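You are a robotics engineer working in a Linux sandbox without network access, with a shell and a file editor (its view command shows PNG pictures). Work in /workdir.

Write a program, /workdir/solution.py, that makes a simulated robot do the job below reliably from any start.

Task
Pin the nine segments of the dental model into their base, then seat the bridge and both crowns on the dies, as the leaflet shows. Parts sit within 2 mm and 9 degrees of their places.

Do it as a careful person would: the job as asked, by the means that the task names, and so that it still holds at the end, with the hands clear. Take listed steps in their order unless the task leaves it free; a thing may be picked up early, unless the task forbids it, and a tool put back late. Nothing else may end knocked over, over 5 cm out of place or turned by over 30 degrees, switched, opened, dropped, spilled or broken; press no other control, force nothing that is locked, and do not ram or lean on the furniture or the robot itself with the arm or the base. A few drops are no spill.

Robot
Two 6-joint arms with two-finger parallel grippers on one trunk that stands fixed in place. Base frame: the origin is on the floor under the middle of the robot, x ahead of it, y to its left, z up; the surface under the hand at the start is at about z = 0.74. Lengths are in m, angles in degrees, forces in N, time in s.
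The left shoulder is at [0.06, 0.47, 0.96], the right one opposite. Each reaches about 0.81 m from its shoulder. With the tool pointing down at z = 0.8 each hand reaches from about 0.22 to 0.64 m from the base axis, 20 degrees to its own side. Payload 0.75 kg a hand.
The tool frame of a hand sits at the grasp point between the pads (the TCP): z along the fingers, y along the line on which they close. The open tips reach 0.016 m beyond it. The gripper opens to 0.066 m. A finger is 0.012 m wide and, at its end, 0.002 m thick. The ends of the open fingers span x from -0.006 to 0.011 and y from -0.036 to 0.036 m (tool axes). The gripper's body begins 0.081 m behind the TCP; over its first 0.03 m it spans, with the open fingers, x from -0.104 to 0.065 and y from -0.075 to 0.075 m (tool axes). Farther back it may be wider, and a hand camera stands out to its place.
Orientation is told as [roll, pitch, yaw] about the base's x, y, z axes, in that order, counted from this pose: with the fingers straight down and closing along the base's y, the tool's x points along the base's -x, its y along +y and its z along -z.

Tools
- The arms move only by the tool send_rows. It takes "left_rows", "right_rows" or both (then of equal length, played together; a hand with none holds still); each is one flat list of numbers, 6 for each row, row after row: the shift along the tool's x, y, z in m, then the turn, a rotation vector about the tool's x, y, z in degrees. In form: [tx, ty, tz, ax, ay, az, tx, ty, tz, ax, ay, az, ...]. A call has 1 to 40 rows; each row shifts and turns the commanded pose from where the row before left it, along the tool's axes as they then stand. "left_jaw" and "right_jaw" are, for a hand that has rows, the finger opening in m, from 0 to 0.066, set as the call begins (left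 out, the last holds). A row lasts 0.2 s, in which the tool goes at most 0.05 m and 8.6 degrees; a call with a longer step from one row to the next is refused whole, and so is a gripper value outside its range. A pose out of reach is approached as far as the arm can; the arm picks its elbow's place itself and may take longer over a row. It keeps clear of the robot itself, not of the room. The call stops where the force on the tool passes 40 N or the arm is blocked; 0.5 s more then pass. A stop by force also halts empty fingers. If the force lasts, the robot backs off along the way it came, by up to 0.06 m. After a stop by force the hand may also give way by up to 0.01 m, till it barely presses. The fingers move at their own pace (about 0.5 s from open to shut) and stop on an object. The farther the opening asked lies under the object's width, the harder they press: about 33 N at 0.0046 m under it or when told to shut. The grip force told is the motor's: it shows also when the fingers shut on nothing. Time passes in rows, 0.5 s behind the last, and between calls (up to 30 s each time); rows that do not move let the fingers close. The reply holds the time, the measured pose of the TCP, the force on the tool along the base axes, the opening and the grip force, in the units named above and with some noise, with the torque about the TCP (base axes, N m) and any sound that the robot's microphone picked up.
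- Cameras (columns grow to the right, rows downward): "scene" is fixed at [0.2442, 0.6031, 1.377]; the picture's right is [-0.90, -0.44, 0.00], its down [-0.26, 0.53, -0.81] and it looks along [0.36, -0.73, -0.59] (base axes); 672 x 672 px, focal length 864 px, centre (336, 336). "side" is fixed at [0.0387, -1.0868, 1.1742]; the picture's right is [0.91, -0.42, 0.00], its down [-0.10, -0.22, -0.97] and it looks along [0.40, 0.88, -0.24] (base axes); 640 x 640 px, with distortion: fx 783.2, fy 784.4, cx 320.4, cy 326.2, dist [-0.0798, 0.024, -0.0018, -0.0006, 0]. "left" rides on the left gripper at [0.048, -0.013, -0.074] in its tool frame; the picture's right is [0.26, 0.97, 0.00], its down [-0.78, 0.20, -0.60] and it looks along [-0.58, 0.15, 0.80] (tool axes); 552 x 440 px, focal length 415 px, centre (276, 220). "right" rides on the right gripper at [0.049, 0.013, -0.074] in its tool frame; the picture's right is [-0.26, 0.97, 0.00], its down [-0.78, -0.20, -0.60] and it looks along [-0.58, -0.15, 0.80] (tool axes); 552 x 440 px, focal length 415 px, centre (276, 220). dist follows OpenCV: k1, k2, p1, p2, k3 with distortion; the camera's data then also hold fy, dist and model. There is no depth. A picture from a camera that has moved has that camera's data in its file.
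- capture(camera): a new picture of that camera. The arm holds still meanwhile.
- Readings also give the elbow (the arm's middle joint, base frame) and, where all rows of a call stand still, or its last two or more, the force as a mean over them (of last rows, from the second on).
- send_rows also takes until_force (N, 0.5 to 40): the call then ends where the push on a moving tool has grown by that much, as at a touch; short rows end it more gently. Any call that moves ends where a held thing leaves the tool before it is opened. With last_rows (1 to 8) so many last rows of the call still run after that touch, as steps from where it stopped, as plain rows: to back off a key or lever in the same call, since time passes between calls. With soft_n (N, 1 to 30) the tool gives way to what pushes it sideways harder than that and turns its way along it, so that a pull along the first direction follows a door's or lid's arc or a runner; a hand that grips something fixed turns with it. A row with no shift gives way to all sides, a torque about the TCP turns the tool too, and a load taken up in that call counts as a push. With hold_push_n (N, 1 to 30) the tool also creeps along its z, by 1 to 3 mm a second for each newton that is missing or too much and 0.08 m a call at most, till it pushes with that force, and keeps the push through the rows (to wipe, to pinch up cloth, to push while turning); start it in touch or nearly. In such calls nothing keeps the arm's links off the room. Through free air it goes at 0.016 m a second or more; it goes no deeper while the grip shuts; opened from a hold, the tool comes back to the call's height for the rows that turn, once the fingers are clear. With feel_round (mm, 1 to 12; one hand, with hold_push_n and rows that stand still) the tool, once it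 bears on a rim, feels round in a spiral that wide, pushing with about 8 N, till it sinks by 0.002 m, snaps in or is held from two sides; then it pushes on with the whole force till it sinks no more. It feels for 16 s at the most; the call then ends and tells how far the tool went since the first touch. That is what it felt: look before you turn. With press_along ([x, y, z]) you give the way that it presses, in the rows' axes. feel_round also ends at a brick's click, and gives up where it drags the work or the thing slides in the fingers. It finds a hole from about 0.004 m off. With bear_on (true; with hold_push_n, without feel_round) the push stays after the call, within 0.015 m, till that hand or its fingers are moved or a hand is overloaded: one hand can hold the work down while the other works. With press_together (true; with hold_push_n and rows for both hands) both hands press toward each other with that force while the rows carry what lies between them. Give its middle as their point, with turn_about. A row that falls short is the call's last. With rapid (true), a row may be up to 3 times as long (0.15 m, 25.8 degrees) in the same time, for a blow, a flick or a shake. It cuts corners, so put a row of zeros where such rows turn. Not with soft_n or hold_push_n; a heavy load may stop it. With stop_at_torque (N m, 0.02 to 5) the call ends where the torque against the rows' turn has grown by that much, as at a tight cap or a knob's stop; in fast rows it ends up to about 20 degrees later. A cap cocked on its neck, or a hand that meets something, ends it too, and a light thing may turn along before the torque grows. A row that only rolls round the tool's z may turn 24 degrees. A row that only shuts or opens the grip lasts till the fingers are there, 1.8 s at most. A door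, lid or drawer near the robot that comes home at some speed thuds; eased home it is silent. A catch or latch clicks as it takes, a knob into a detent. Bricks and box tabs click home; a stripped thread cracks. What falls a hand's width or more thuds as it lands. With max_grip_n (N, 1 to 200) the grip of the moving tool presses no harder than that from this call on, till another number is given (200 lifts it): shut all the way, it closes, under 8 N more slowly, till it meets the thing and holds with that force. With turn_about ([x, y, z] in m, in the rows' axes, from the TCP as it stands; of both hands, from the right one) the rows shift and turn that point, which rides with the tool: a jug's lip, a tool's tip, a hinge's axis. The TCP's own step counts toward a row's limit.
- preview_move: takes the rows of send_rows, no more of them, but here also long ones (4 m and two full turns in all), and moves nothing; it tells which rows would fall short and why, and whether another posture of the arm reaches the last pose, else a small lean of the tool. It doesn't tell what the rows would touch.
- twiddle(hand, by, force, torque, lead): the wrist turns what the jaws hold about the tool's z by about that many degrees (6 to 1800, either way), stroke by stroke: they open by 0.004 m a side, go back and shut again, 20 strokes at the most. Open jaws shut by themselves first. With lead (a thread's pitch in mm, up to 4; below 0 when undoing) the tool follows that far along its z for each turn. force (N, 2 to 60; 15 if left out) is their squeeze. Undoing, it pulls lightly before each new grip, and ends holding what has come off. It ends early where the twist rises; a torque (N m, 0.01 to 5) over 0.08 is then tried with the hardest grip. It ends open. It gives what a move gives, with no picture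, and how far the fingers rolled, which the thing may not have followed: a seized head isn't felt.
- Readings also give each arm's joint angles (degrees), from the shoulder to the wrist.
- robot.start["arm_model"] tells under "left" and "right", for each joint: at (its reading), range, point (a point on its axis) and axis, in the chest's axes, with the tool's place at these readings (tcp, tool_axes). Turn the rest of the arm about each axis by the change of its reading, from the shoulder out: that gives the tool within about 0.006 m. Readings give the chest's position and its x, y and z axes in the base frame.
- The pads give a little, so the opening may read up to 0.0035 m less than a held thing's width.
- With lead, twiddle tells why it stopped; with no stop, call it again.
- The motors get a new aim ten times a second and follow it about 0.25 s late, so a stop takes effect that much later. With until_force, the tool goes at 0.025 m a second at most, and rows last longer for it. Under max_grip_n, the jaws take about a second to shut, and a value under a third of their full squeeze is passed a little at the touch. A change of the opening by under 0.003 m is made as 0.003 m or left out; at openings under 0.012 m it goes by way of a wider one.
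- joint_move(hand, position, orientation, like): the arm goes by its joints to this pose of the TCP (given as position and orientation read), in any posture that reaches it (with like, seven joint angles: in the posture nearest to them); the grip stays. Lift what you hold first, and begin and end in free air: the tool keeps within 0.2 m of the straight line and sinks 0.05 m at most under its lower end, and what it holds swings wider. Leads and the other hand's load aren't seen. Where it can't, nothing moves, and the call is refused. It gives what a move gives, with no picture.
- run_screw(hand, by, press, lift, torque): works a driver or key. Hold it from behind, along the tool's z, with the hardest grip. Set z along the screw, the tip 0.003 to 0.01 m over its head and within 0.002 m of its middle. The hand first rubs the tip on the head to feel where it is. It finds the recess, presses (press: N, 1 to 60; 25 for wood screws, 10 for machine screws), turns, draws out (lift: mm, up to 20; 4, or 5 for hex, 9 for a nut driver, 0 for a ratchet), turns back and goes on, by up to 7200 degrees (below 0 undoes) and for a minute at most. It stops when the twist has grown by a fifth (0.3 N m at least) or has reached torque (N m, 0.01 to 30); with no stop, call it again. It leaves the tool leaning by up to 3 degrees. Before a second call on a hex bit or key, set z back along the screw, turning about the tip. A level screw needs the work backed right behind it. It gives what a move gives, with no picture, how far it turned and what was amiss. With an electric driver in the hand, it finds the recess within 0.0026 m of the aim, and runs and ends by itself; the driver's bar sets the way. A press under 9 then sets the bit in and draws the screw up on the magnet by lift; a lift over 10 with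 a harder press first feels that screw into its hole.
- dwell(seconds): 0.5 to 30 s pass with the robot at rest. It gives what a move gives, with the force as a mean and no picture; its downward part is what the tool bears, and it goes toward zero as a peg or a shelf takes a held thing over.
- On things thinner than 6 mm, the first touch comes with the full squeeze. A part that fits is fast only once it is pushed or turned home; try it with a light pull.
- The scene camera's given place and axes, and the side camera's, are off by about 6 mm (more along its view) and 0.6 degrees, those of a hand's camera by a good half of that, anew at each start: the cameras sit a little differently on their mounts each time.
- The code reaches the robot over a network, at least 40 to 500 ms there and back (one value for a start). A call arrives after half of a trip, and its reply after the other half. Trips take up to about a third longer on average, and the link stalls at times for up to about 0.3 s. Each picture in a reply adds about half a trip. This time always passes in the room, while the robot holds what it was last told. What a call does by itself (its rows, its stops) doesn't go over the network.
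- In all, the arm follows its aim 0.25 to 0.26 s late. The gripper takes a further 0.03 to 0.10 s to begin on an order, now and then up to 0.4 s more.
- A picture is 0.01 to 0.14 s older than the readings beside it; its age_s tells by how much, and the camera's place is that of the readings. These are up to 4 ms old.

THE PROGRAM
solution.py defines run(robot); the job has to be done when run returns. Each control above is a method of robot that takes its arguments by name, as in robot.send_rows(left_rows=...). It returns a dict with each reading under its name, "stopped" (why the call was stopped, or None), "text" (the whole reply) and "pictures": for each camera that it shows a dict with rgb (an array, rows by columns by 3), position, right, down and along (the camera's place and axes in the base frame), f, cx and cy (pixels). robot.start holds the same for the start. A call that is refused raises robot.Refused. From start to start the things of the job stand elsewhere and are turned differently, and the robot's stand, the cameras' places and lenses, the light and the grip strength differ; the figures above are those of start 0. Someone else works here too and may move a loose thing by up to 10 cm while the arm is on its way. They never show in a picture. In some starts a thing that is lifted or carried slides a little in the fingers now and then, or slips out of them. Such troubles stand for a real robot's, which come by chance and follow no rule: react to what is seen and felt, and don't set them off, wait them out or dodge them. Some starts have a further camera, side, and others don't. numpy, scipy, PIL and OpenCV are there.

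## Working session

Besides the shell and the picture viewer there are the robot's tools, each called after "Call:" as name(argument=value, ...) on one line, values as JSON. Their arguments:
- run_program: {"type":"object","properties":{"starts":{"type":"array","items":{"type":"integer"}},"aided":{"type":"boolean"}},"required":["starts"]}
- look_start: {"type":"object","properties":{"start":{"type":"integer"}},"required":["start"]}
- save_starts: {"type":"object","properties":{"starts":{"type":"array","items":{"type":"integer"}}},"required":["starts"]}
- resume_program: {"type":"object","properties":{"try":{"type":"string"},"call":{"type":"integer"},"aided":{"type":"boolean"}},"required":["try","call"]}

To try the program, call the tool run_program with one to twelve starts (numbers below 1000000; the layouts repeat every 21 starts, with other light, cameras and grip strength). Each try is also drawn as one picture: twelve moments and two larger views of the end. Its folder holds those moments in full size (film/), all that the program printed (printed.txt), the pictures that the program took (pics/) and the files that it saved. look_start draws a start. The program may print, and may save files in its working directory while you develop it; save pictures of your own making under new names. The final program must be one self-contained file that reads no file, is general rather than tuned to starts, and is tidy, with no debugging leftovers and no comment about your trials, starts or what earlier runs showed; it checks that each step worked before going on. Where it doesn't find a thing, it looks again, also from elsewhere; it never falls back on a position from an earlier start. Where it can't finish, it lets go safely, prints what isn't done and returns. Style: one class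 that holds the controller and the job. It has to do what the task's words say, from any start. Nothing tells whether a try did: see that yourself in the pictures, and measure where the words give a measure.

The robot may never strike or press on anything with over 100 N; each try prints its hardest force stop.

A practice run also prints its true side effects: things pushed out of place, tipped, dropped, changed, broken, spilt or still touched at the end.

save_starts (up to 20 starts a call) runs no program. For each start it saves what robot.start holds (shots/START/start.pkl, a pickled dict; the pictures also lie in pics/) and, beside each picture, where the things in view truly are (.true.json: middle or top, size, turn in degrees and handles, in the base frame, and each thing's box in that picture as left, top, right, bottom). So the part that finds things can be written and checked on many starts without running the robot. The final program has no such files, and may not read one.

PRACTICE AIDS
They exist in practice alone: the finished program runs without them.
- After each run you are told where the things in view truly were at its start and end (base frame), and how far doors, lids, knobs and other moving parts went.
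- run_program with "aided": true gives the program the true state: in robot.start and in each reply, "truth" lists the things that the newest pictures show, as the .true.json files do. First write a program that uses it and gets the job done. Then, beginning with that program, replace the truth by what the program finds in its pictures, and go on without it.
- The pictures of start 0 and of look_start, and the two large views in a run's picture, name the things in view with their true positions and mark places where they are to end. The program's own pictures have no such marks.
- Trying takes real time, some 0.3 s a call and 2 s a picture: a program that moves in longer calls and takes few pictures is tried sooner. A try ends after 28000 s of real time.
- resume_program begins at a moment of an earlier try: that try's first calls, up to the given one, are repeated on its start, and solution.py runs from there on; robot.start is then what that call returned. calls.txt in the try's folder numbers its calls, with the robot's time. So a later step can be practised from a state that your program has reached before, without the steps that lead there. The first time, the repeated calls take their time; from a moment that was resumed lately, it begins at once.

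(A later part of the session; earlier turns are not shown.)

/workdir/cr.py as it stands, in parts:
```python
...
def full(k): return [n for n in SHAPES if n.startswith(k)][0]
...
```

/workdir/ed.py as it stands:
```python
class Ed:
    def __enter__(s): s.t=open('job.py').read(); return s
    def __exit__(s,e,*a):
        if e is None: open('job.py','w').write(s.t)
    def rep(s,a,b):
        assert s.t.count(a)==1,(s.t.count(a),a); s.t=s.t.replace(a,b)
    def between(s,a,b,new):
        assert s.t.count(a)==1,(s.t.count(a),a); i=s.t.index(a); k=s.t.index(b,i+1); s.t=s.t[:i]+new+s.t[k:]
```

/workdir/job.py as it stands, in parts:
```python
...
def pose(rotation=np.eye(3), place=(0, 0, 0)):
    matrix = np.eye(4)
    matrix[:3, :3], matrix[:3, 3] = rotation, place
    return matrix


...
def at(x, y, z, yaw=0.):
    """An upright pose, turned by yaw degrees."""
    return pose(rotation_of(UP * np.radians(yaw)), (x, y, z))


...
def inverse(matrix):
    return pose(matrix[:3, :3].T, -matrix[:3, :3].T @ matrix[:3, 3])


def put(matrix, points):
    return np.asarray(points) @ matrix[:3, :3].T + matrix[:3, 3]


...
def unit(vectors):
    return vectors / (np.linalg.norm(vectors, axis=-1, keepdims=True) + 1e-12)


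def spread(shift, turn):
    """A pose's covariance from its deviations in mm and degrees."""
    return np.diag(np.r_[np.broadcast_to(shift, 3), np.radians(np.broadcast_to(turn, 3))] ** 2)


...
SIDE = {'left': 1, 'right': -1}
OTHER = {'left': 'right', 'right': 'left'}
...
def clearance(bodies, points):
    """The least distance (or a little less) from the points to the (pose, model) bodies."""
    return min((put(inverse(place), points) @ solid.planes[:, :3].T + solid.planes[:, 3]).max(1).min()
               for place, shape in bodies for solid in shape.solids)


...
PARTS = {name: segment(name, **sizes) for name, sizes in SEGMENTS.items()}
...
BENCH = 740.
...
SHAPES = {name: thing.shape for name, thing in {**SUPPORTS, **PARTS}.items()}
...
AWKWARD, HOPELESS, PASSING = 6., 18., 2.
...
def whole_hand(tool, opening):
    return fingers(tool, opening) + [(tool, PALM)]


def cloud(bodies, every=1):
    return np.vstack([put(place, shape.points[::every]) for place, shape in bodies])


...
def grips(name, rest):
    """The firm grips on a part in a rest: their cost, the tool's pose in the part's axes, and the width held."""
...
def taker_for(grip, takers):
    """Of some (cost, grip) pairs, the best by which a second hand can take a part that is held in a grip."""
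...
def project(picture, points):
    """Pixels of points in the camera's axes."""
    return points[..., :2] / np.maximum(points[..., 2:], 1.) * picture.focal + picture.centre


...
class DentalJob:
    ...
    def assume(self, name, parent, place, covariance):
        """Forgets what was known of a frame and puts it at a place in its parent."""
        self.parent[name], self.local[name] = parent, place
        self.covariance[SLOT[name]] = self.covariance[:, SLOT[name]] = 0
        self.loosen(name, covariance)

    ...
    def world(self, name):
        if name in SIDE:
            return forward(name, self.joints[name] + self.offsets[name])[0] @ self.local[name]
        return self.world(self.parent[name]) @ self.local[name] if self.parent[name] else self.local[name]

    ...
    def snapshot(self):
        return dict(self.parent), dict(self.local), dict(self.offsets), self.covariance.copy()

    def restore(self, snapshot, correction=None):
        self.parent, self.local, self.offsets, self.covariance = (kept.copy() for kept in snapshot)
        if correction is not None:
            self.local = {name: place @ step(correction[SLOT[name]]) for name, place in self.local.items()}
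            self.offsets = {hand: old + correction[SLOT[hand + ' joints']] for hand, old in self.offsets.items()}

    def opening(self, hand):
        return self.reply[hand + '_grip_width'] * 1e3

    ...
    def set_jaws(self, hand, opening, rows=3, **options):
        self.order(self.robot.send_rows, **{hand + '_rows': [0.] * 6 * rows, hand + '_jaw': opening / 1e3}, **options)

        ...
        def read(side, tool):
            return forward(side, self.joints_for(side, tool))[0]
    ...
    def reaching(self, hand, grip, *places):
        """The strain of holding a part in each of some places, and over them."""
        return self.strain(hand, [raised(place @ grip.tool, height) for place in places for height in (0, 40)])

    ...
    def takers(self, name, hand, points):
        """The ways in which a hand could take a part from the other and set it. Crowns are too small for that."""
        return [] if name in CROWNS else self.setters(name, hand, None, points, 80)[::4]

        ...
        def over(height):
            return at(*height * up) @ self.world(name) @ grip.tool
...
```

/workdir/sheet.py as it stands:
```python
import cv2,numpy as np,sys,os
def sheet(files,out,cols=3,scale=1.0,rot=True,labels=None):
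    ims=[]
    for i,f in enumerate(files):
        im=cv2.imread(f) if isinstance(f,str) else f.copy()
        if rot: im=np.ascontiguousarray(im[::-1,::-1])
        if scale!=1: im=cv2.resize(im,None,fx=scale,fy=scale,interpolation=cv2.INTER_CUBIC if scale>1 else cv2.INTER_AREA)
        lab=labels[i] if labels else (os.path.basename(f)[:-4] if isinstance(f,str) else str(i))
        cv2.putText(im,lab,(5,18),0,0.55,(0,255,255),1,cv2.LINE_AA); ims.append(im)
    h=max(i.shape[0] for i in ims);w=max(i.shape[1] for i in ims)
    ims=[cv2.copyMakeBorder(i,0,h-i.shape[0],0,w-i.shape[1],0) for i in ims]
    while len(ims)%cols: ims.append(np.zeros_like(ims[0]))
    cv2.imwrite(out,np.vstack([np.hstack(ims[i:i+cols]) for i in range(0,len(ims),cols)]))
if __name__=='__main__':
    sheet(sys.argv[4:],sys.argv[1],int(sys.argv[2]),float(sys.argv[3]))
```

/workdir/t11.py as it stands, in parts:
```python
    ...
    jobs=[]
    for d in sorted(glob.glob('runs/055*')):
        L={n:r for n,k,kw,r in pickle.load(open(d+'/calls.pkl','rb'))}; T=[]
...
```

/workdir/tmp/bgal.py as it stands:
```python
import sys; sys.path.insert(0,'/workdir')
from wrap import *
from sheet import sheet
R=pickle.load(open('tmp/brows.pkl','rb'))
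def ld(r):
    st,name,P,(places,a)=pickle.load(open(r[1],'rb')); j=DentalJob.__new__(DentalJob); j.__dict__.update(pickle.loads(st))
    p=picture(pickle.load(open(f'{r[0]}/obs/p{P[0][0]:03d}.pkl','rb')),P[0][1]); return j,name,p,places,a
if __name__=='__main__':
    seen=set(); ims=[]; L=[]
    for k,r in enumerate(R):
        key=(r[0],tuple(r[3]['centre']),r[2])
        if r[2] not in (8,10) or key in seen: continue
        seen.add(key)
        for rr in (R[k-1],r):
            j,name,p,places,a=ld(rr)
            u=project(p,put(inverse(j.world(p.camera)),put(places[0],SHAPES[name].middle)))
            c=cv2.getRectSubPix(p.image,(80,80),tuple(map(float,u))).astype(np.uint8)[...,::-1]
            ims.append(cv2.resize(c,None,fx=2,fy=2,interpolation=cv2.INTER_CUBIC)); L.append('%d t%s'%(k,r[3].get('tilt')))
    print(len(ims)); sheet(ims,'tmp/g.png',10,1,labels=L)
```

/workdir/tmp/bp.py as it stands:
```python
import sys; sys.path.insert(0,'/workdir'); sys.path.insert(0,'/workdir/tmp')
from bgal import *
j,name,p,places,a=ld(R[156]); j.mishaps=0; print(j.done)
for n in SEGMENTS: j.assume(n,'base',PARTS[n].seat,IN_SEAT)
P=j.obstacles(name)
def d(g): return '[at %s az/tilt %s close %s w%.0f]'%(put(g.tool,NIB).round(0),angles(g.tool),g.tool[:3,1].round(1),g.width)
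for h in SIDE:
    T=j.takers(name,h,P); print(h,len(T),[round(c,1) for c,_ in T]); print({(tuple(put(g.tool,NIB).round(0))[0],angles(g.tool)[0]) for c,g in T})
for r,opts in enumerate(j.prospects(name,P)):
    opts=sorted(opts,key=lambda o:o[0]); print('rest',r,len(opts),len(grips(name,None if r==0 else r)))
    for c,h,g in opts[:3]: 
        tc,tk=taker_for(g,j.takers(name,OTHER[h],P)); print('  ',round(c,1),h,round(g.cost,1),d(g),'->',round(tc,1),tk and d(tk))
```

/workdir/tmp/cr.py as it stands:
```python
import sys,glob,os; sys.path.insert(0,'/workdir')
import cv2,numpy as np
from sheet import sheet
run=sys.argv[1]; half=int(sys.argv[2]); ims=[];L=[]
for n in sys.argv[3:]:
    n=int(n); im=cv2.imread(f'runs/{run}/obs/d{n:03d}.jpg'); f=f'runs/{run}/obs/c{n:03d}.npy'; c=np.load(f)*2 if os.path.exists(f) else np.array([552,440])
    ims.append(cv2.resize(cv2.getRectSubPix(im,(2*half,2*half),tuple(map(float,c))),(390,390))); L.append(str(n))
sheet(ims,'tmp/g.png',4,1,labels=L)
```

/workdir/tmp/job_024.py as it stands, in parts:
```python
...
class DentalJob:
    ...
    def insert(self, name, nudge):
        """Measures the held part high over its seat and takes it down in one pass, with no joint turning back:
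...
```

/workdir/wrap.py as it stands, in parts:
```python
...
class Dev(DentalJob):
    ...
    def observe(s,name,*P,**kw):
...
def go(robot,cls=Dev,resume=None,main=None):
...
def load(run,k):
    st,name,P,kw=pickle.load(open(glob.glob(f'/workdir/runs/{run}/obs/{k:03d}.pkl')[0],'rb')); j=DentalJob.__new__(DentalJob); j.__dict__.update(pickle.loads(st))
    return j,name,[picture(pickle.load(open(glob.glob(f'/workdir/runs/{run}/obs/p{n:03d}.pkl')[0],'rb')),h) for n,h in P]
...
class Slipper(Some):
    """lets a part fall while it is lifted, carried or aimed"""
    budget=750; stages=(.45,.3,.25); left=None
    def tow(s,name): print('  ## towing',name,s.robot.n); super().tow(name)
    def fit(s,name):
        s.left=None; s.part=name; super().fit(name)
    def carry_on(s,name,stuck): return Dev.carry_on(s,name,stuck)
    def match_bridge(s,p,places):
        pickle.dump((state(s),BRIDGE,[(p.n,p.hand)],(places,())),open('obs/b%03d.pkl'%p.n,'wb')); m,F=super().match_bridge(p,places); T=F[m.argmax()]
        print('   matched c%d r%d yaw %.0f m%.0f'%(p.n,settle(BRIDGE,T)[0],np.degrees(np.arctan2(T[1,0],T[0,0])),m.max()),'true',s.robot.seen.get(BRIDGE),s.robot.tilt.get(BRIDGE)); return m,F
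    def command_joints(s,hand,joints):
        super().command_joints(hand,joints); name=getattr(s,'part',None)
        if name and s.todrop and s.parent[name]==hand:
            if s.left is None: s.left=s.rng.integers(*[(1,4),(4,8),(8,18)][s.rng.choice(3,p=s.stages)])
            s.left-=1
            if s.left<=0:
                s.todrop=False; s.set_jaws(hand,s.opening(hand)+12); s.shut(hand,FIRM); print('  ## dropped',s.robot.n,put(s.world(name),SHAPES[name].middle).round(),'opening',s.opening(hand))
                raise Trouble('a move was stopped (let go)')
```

```bash
cd /workdir && python3 tmp/cr.py 070_start151 200 366 472 578 732 737 758 759 762 783 809 851 935; sed -n '/passing silver bridge 737/,/held up/p;/c809r/,/c872r/p' runs/070_start151/full.txt | grep "^    m" | tr -s ' ' | tr '\n' ';'
```

```text
 m764 r [-4.9 1.7 -1.3] 0.5; m810 r [ 0.2 -0.5 -2. ] 0.1; m812 r [ 2.4 -0.4 1. ] 0.5; m814 r [ 0.9 -2.1 0.3] 0.2; m816 r [ 3.9 -2.7 0.9] 0.6; m818 r [-0.1 0.2 -2.2] 0.3; m820 r [ 3.2 -0.2 1.4] 0.4; m822 r [-0.9 0.1 -0.3] 0.3; m824 r [-3.5 0.9 -3.4] 0.5; m826 r [ 0.4 -0.2 -1.3] 0.1; m828 r [ 1.5 -0.3 1.3] 0.4; m831 r [ 0.2 -0.5 0.2] 0.2; m833 r [ 2.8 -1.7 1.9] 0.4; m835 r [0.5 0.8 0.4] 0.2; m837 r [ 3. -0.1 2.4] 0.4; m839 r [ 0.4 0.2 -1.2] 0.2; m841 r [ 1.8 -0.7 2.7] 0.4; m843 r [-0.3 -0.1 -0.3] 0.2; m845 r [ 2.7 -0.6 2.3] 0.2; m847 r [ 0.1 -0.3 -0.8] 0.2; m849 r [ 3.1 -0.9 3.1] 0.5; m852 r [-3.6 2.2 -1.7] 0.5; m854 r [-3.4 0.4 -4. ] 0.7; m856 r [-1.2 -0.1 0.9] 0.4; m858 r [-1.8 1.2 -4.1] 0.5; m860 r [0. 0.1 0.1] 0.2; m862 r [-1.9 -0.4 -2.4] 0.5; m864 r [-0.5 0.4 1.3] 0.3; m866 r [-2.7 0.7 -2.3] 0.5; m868 r [ 0. -0.2 0.4] 0.4; m870 r [-1.9 -0.6 -2.5] 0.6;
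```

View /workdir/tmp/g.png

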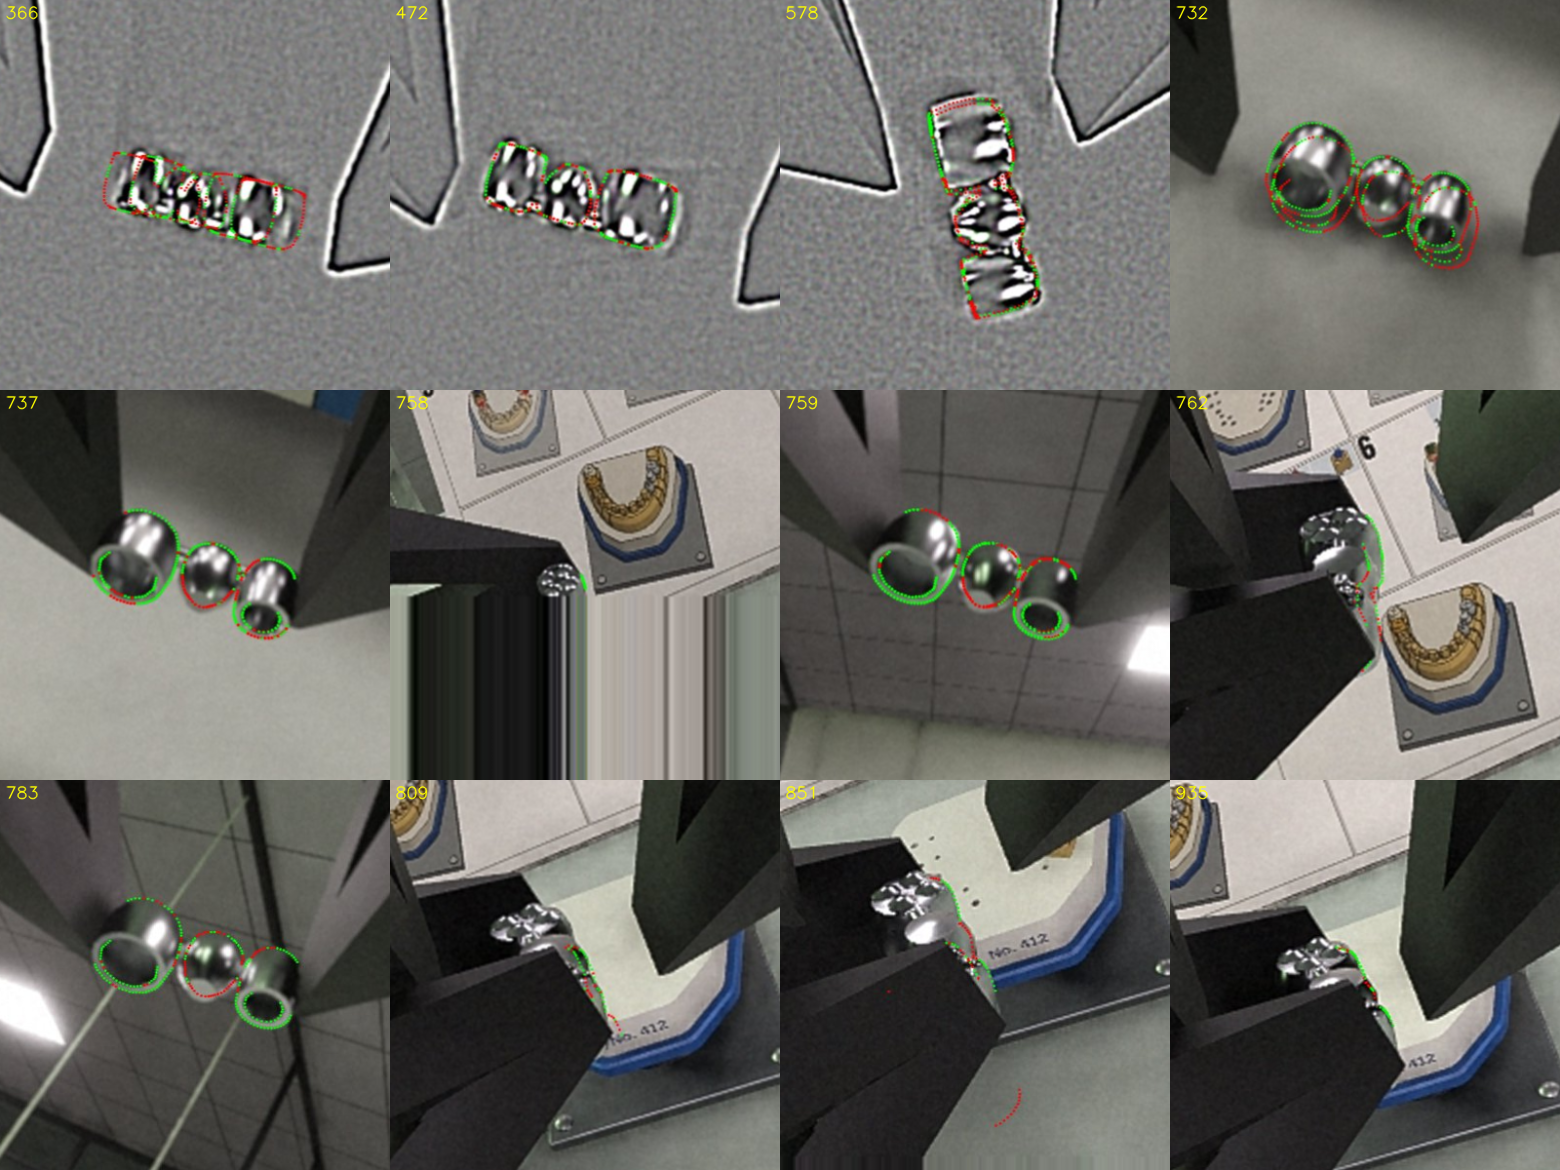

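```bash
cd /workdir && python3 - <<'E'
import glob
W=[]
for f in sorted(glob.glob('runs/0[5-7]*/full.txt')):
    w=None
    for l in open(f):
        s=l.split()
        if s[:1]==['width']: w=s[1]
        if s[:2]==['##','passing']: W.append(s[2][:3]+':'+str(w))
print(' '.join(W))
E
cat > tmp/bf.py <<'E'
import sys; sys.path.insert(0,'/workdir')
from wrap import *
from sheet import sheet
mid=SHAPES[BRIDGE].middle; FL=at(*mid)@pose(np.diag([1.,-1,-1]))@at(*-mid); ims=[];L=[]
for d in sorted(glob.glob('runs/055*')+glob.glob('runs/057*')+glob.glob('runs/064_start138')+glob.glob('runs/070*')):
    lines=open(d+'/full.txt').readlines(); arm=False
    for l in lines:
        s=l.split()
        if s[:1]==['width']: arm=True
        elif arm and l.startswith('  o') :
            arm=False
            if s[2]!='silver': continue
            j,name,P=load(d[5:],int(s[0][1:])); hand=j.parent[name]
            if hand not in SIDE: continue
            held=j.local[name]; b=j.snapshot(); sh=[]
            for T in (held,held@FL):
                j.restore(b); r=[]
                for _ in range(2): j.restore(b); j.assume(name,hand,T,spread(1,5)); r.append(j.observe(name,*P,least=0))
                sh.append(max(r))
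            j.restore(b); W=j.world(name); view=unit(put(inverse(W),j.world(P[0].camera)[:3,3]))[2]
            u=project(P[0],put(inverse(j.world(P[0].camera))@W,mid)); ims.append(cv2.getRectSubPix(P[0].image,(150,150),tuple(map(float,u))).astype(np.uint8)[...,::-1]); L.append('%+.1f %.2f %.2f'%(view,*sh))
print(len(ims)); sheet(ims,'tmp/g.png',9,1.2,labels=L)
E
time python3 tmp/bf.py
```

```text
fro:40.7 can:12.8 fro:40.599999999999994 can:12.5 fro:28.2 fro:38.5 can:13.2 pur:13.2 fro:41.2 fro:41.2 can:13.299999999999999 pur:13.299999999999999 pre:13.6 blu:13.2 red:13.2 red:13.2 red:13.0 red:13.0 gre:12.8 bac:16.2 blu:13.6 red:13.299999999999999 red:13.299999999999999 red:13.299999999999999 red:13.299999999999999 can:13.2 fro:41.300000000000004 gre:13.2 fro:41.099999999999994 pur:13.299999999999999 pre:15.5 bac:13.299999999999999 can:13.100000000000001 can:13.100000000000001 can:13.100000000000001 can:13.4 can:13.4 can:13.4 can:13.100000000000001 can:13.100000000000001 can:13.100000000000001 fro:41.2 can:13.299999999999999 gre:12.7 bac:16.1 sil:25.2 sil:25.2
38
real	0m30.236s
user	0m57.110s
sys	0m1.655s
```

View /workdir/tmp/g.png

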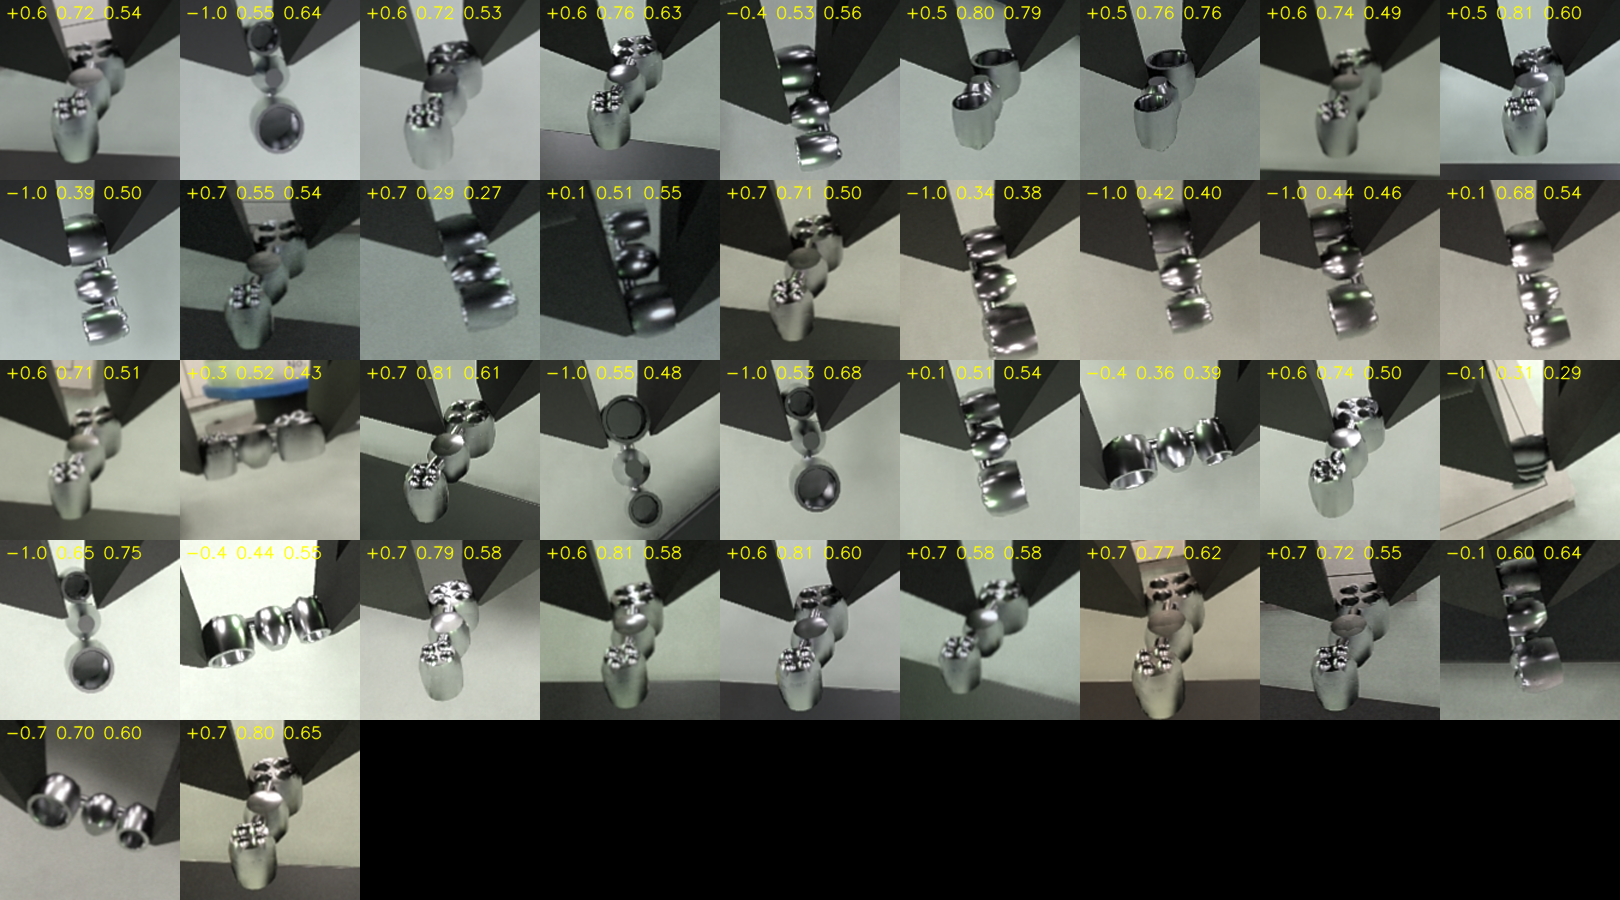

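```bash
cd /workdir && python3 - <<'E'
from ed import Ed
with Ed() as e:
    e.rep('''def taker_for(grip, takers):
    """Of some (cost, grip) pairs, the best by which a second hand can take a part that is held in a grip."""
    giver, best = cloud(whole_hand(grip.tool, grip.width + 6), 4), (np.inf, None)
    for cost, taker in takers:
''','''def taker_for(name, grip, takers):
    """Of some (cost, grip) pairs, the best by which a second hand can take a part that is held in a grip. Fingers
    at the bridge's ends would hide it from that hand."""
    giver, best = cloud(whole_hand(grip.tool, grip.width + 6), 4), (np.inf, None)
    for cost, taker in [] if name == BRIDGE and grip.width > 20 else takers:
''')
    e.rep("taker_for(grip, takers)[0] + PASSING, grip)","taker_for(name, grip, takers)[0] + PASSING, grip)")
    e.rep("taker_for(grip, takers[hand])","taker_for(name, grip, takers[hand])")
    e.rep('''        passing, taker = taker_for(grip, self.takers(name, OTHER[self.hand], points) if setting > AWKWARD else [])
''','''        takers = self.takers(name, OTHER[self.hand], points) if setting > AWKWARD else []
        passing, taker = taker_for(name, grip, takers)
''')
    e.rep('''        for _ in range(7):
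            for _ in range(5):
                if self.stroke''','''        for count in range(7):
            for _ in range(5):
                if self.stroke''')
    e.rep('''            if np.linalg.norm(miss) < 1.3 and abs(miss @ up) < .7 and abs(miss @ over(0)[:3, 1]) < .9:
''','''            # A loose part gives way to the fingers, so it forgives more.
            errors = np.abs([np.linalg.norm(miss) / 1.3, miss @ up / .7, miss @ over(0)[:3, 1] / .9])
            if errors.max() < 1 + count / 2 * (self.parent[name] is None):
''')
    e.rep('''            cost = grip.cost + (heights[0] - min(heights)) / 3 + 5 * (1 - sureness) + self.reaching(hand, grip, place)
''','''            cost = (grip.cost + (heights[0] - min(heights)) / 3 + 5 * (1 - sureness) + self.reaching(hand, grip, place)
                    + unhandiness(place[:3, 3]) / 150)
''')
    e.rep('''        ways.sort(key=lambda way: np.linalg.norm(middle + way - (380, 220 * SIDE[hand], BENCH))
                  - 3 * min(clearance(others, body[::9] + way), 50))
''','''        ways.sort(key=lambda way: unhandiness(middle + way) - 3 * min(clearance(others, body[::9] + way), 50))
''')
    e.rep('''def forward(hand, joints):''','''def unhandiness(point):
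    """How far a point on the bench is from where the nearer hand has the freest choice of grips."""
    return np.hypot(point[0] - 380, abs(point[1]) - 220)


def forward(hand, joints):''')
E
python3 - <<'E'
t=open('/workdir/wrap.py').read()
a=t.index("            if s.left is None: s.left=s.rng"); b=t.index("                s.todrop=False; s.set_jaws(hand,s.opening(hand)+12)")
t=t[:a]+'''            if s.left is None: s.left=s.rng.choice(['lift','travel','aim'],p=s.stages if name!=BRIDGE else (0,1,0))
            F=[f.name for f in traceback.extract_stack()]
            if s.left in F and s.rng.random()<.6 or 'aim' in F:
'''+t[b:]
t=t.replace("stages=(.45,.3,.25)","stages=(.35,.45,.2)")
open('/workdir/wrap.py','w').write(t)
E
cat > solution.py <<'E'
import sys; sys.path.insert(0,'/workdir')
from wrap import *
class T(Slipper):
    parts=tuple(n[:3] for n in PARTS); chance=dict({p:.25 for p in parts},sil=1,gol=.4,whi=.4); budget=650
def run(robot): go(robot,T)
E
awk 'length>120' job.py | grep -v "print('   "; python3 -c "import solution"; sed -i 's/taker_for(g,/taker_for(name,g,/' tmp/bp.py; python3 tmp/bp.py | tail -9 | cut -c1-100
```

```text
   9.4 left 0.1 [at [-10.   0.   6.] az/tilt (-15, 139) close [-0.3 -1.  -0. ] w7] -> 7.3 [at [ 9. -
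rest 2 3 148
   16.3 right 2.1 [at [12. -4.  4.] az/tilt (-137, 91) close [0. 0. 1.] w8] -> 12.2 [at [-6. -0.  2.
   17.0 right 1.4 [at [4. 0. 4.] az/tilt (-115, 91) close [-0. -0. -1.] w8] -> 13.6 [at [-6. -0.  2.
   17.9 right 1.4 [at [13. -4.  4.] az/tilt (-115, 91) close [0. 0. 1.] w8] -> 14.5 [at [-6. -0.  2.
rest 3 3 152
   15.7 right 2.1 [at [12.  4.  4.] az/tilt (137, 91) close [-0.  0. -1.] w8] -> 11.6 [at [-6. -0.  
   16.5 right 1.6 [at [ 4. -0.  4.] az/tilt (115, 91) close [ 0. -0.  1.] w8] -> 12.9 [at [-6. -0.  
   16.6 right 1.6 [at [13.  4.  4.] az/tilt (115, 91) close [-0.  0. -1.] w8] -> 13.0 [at [-6. -0.  
```

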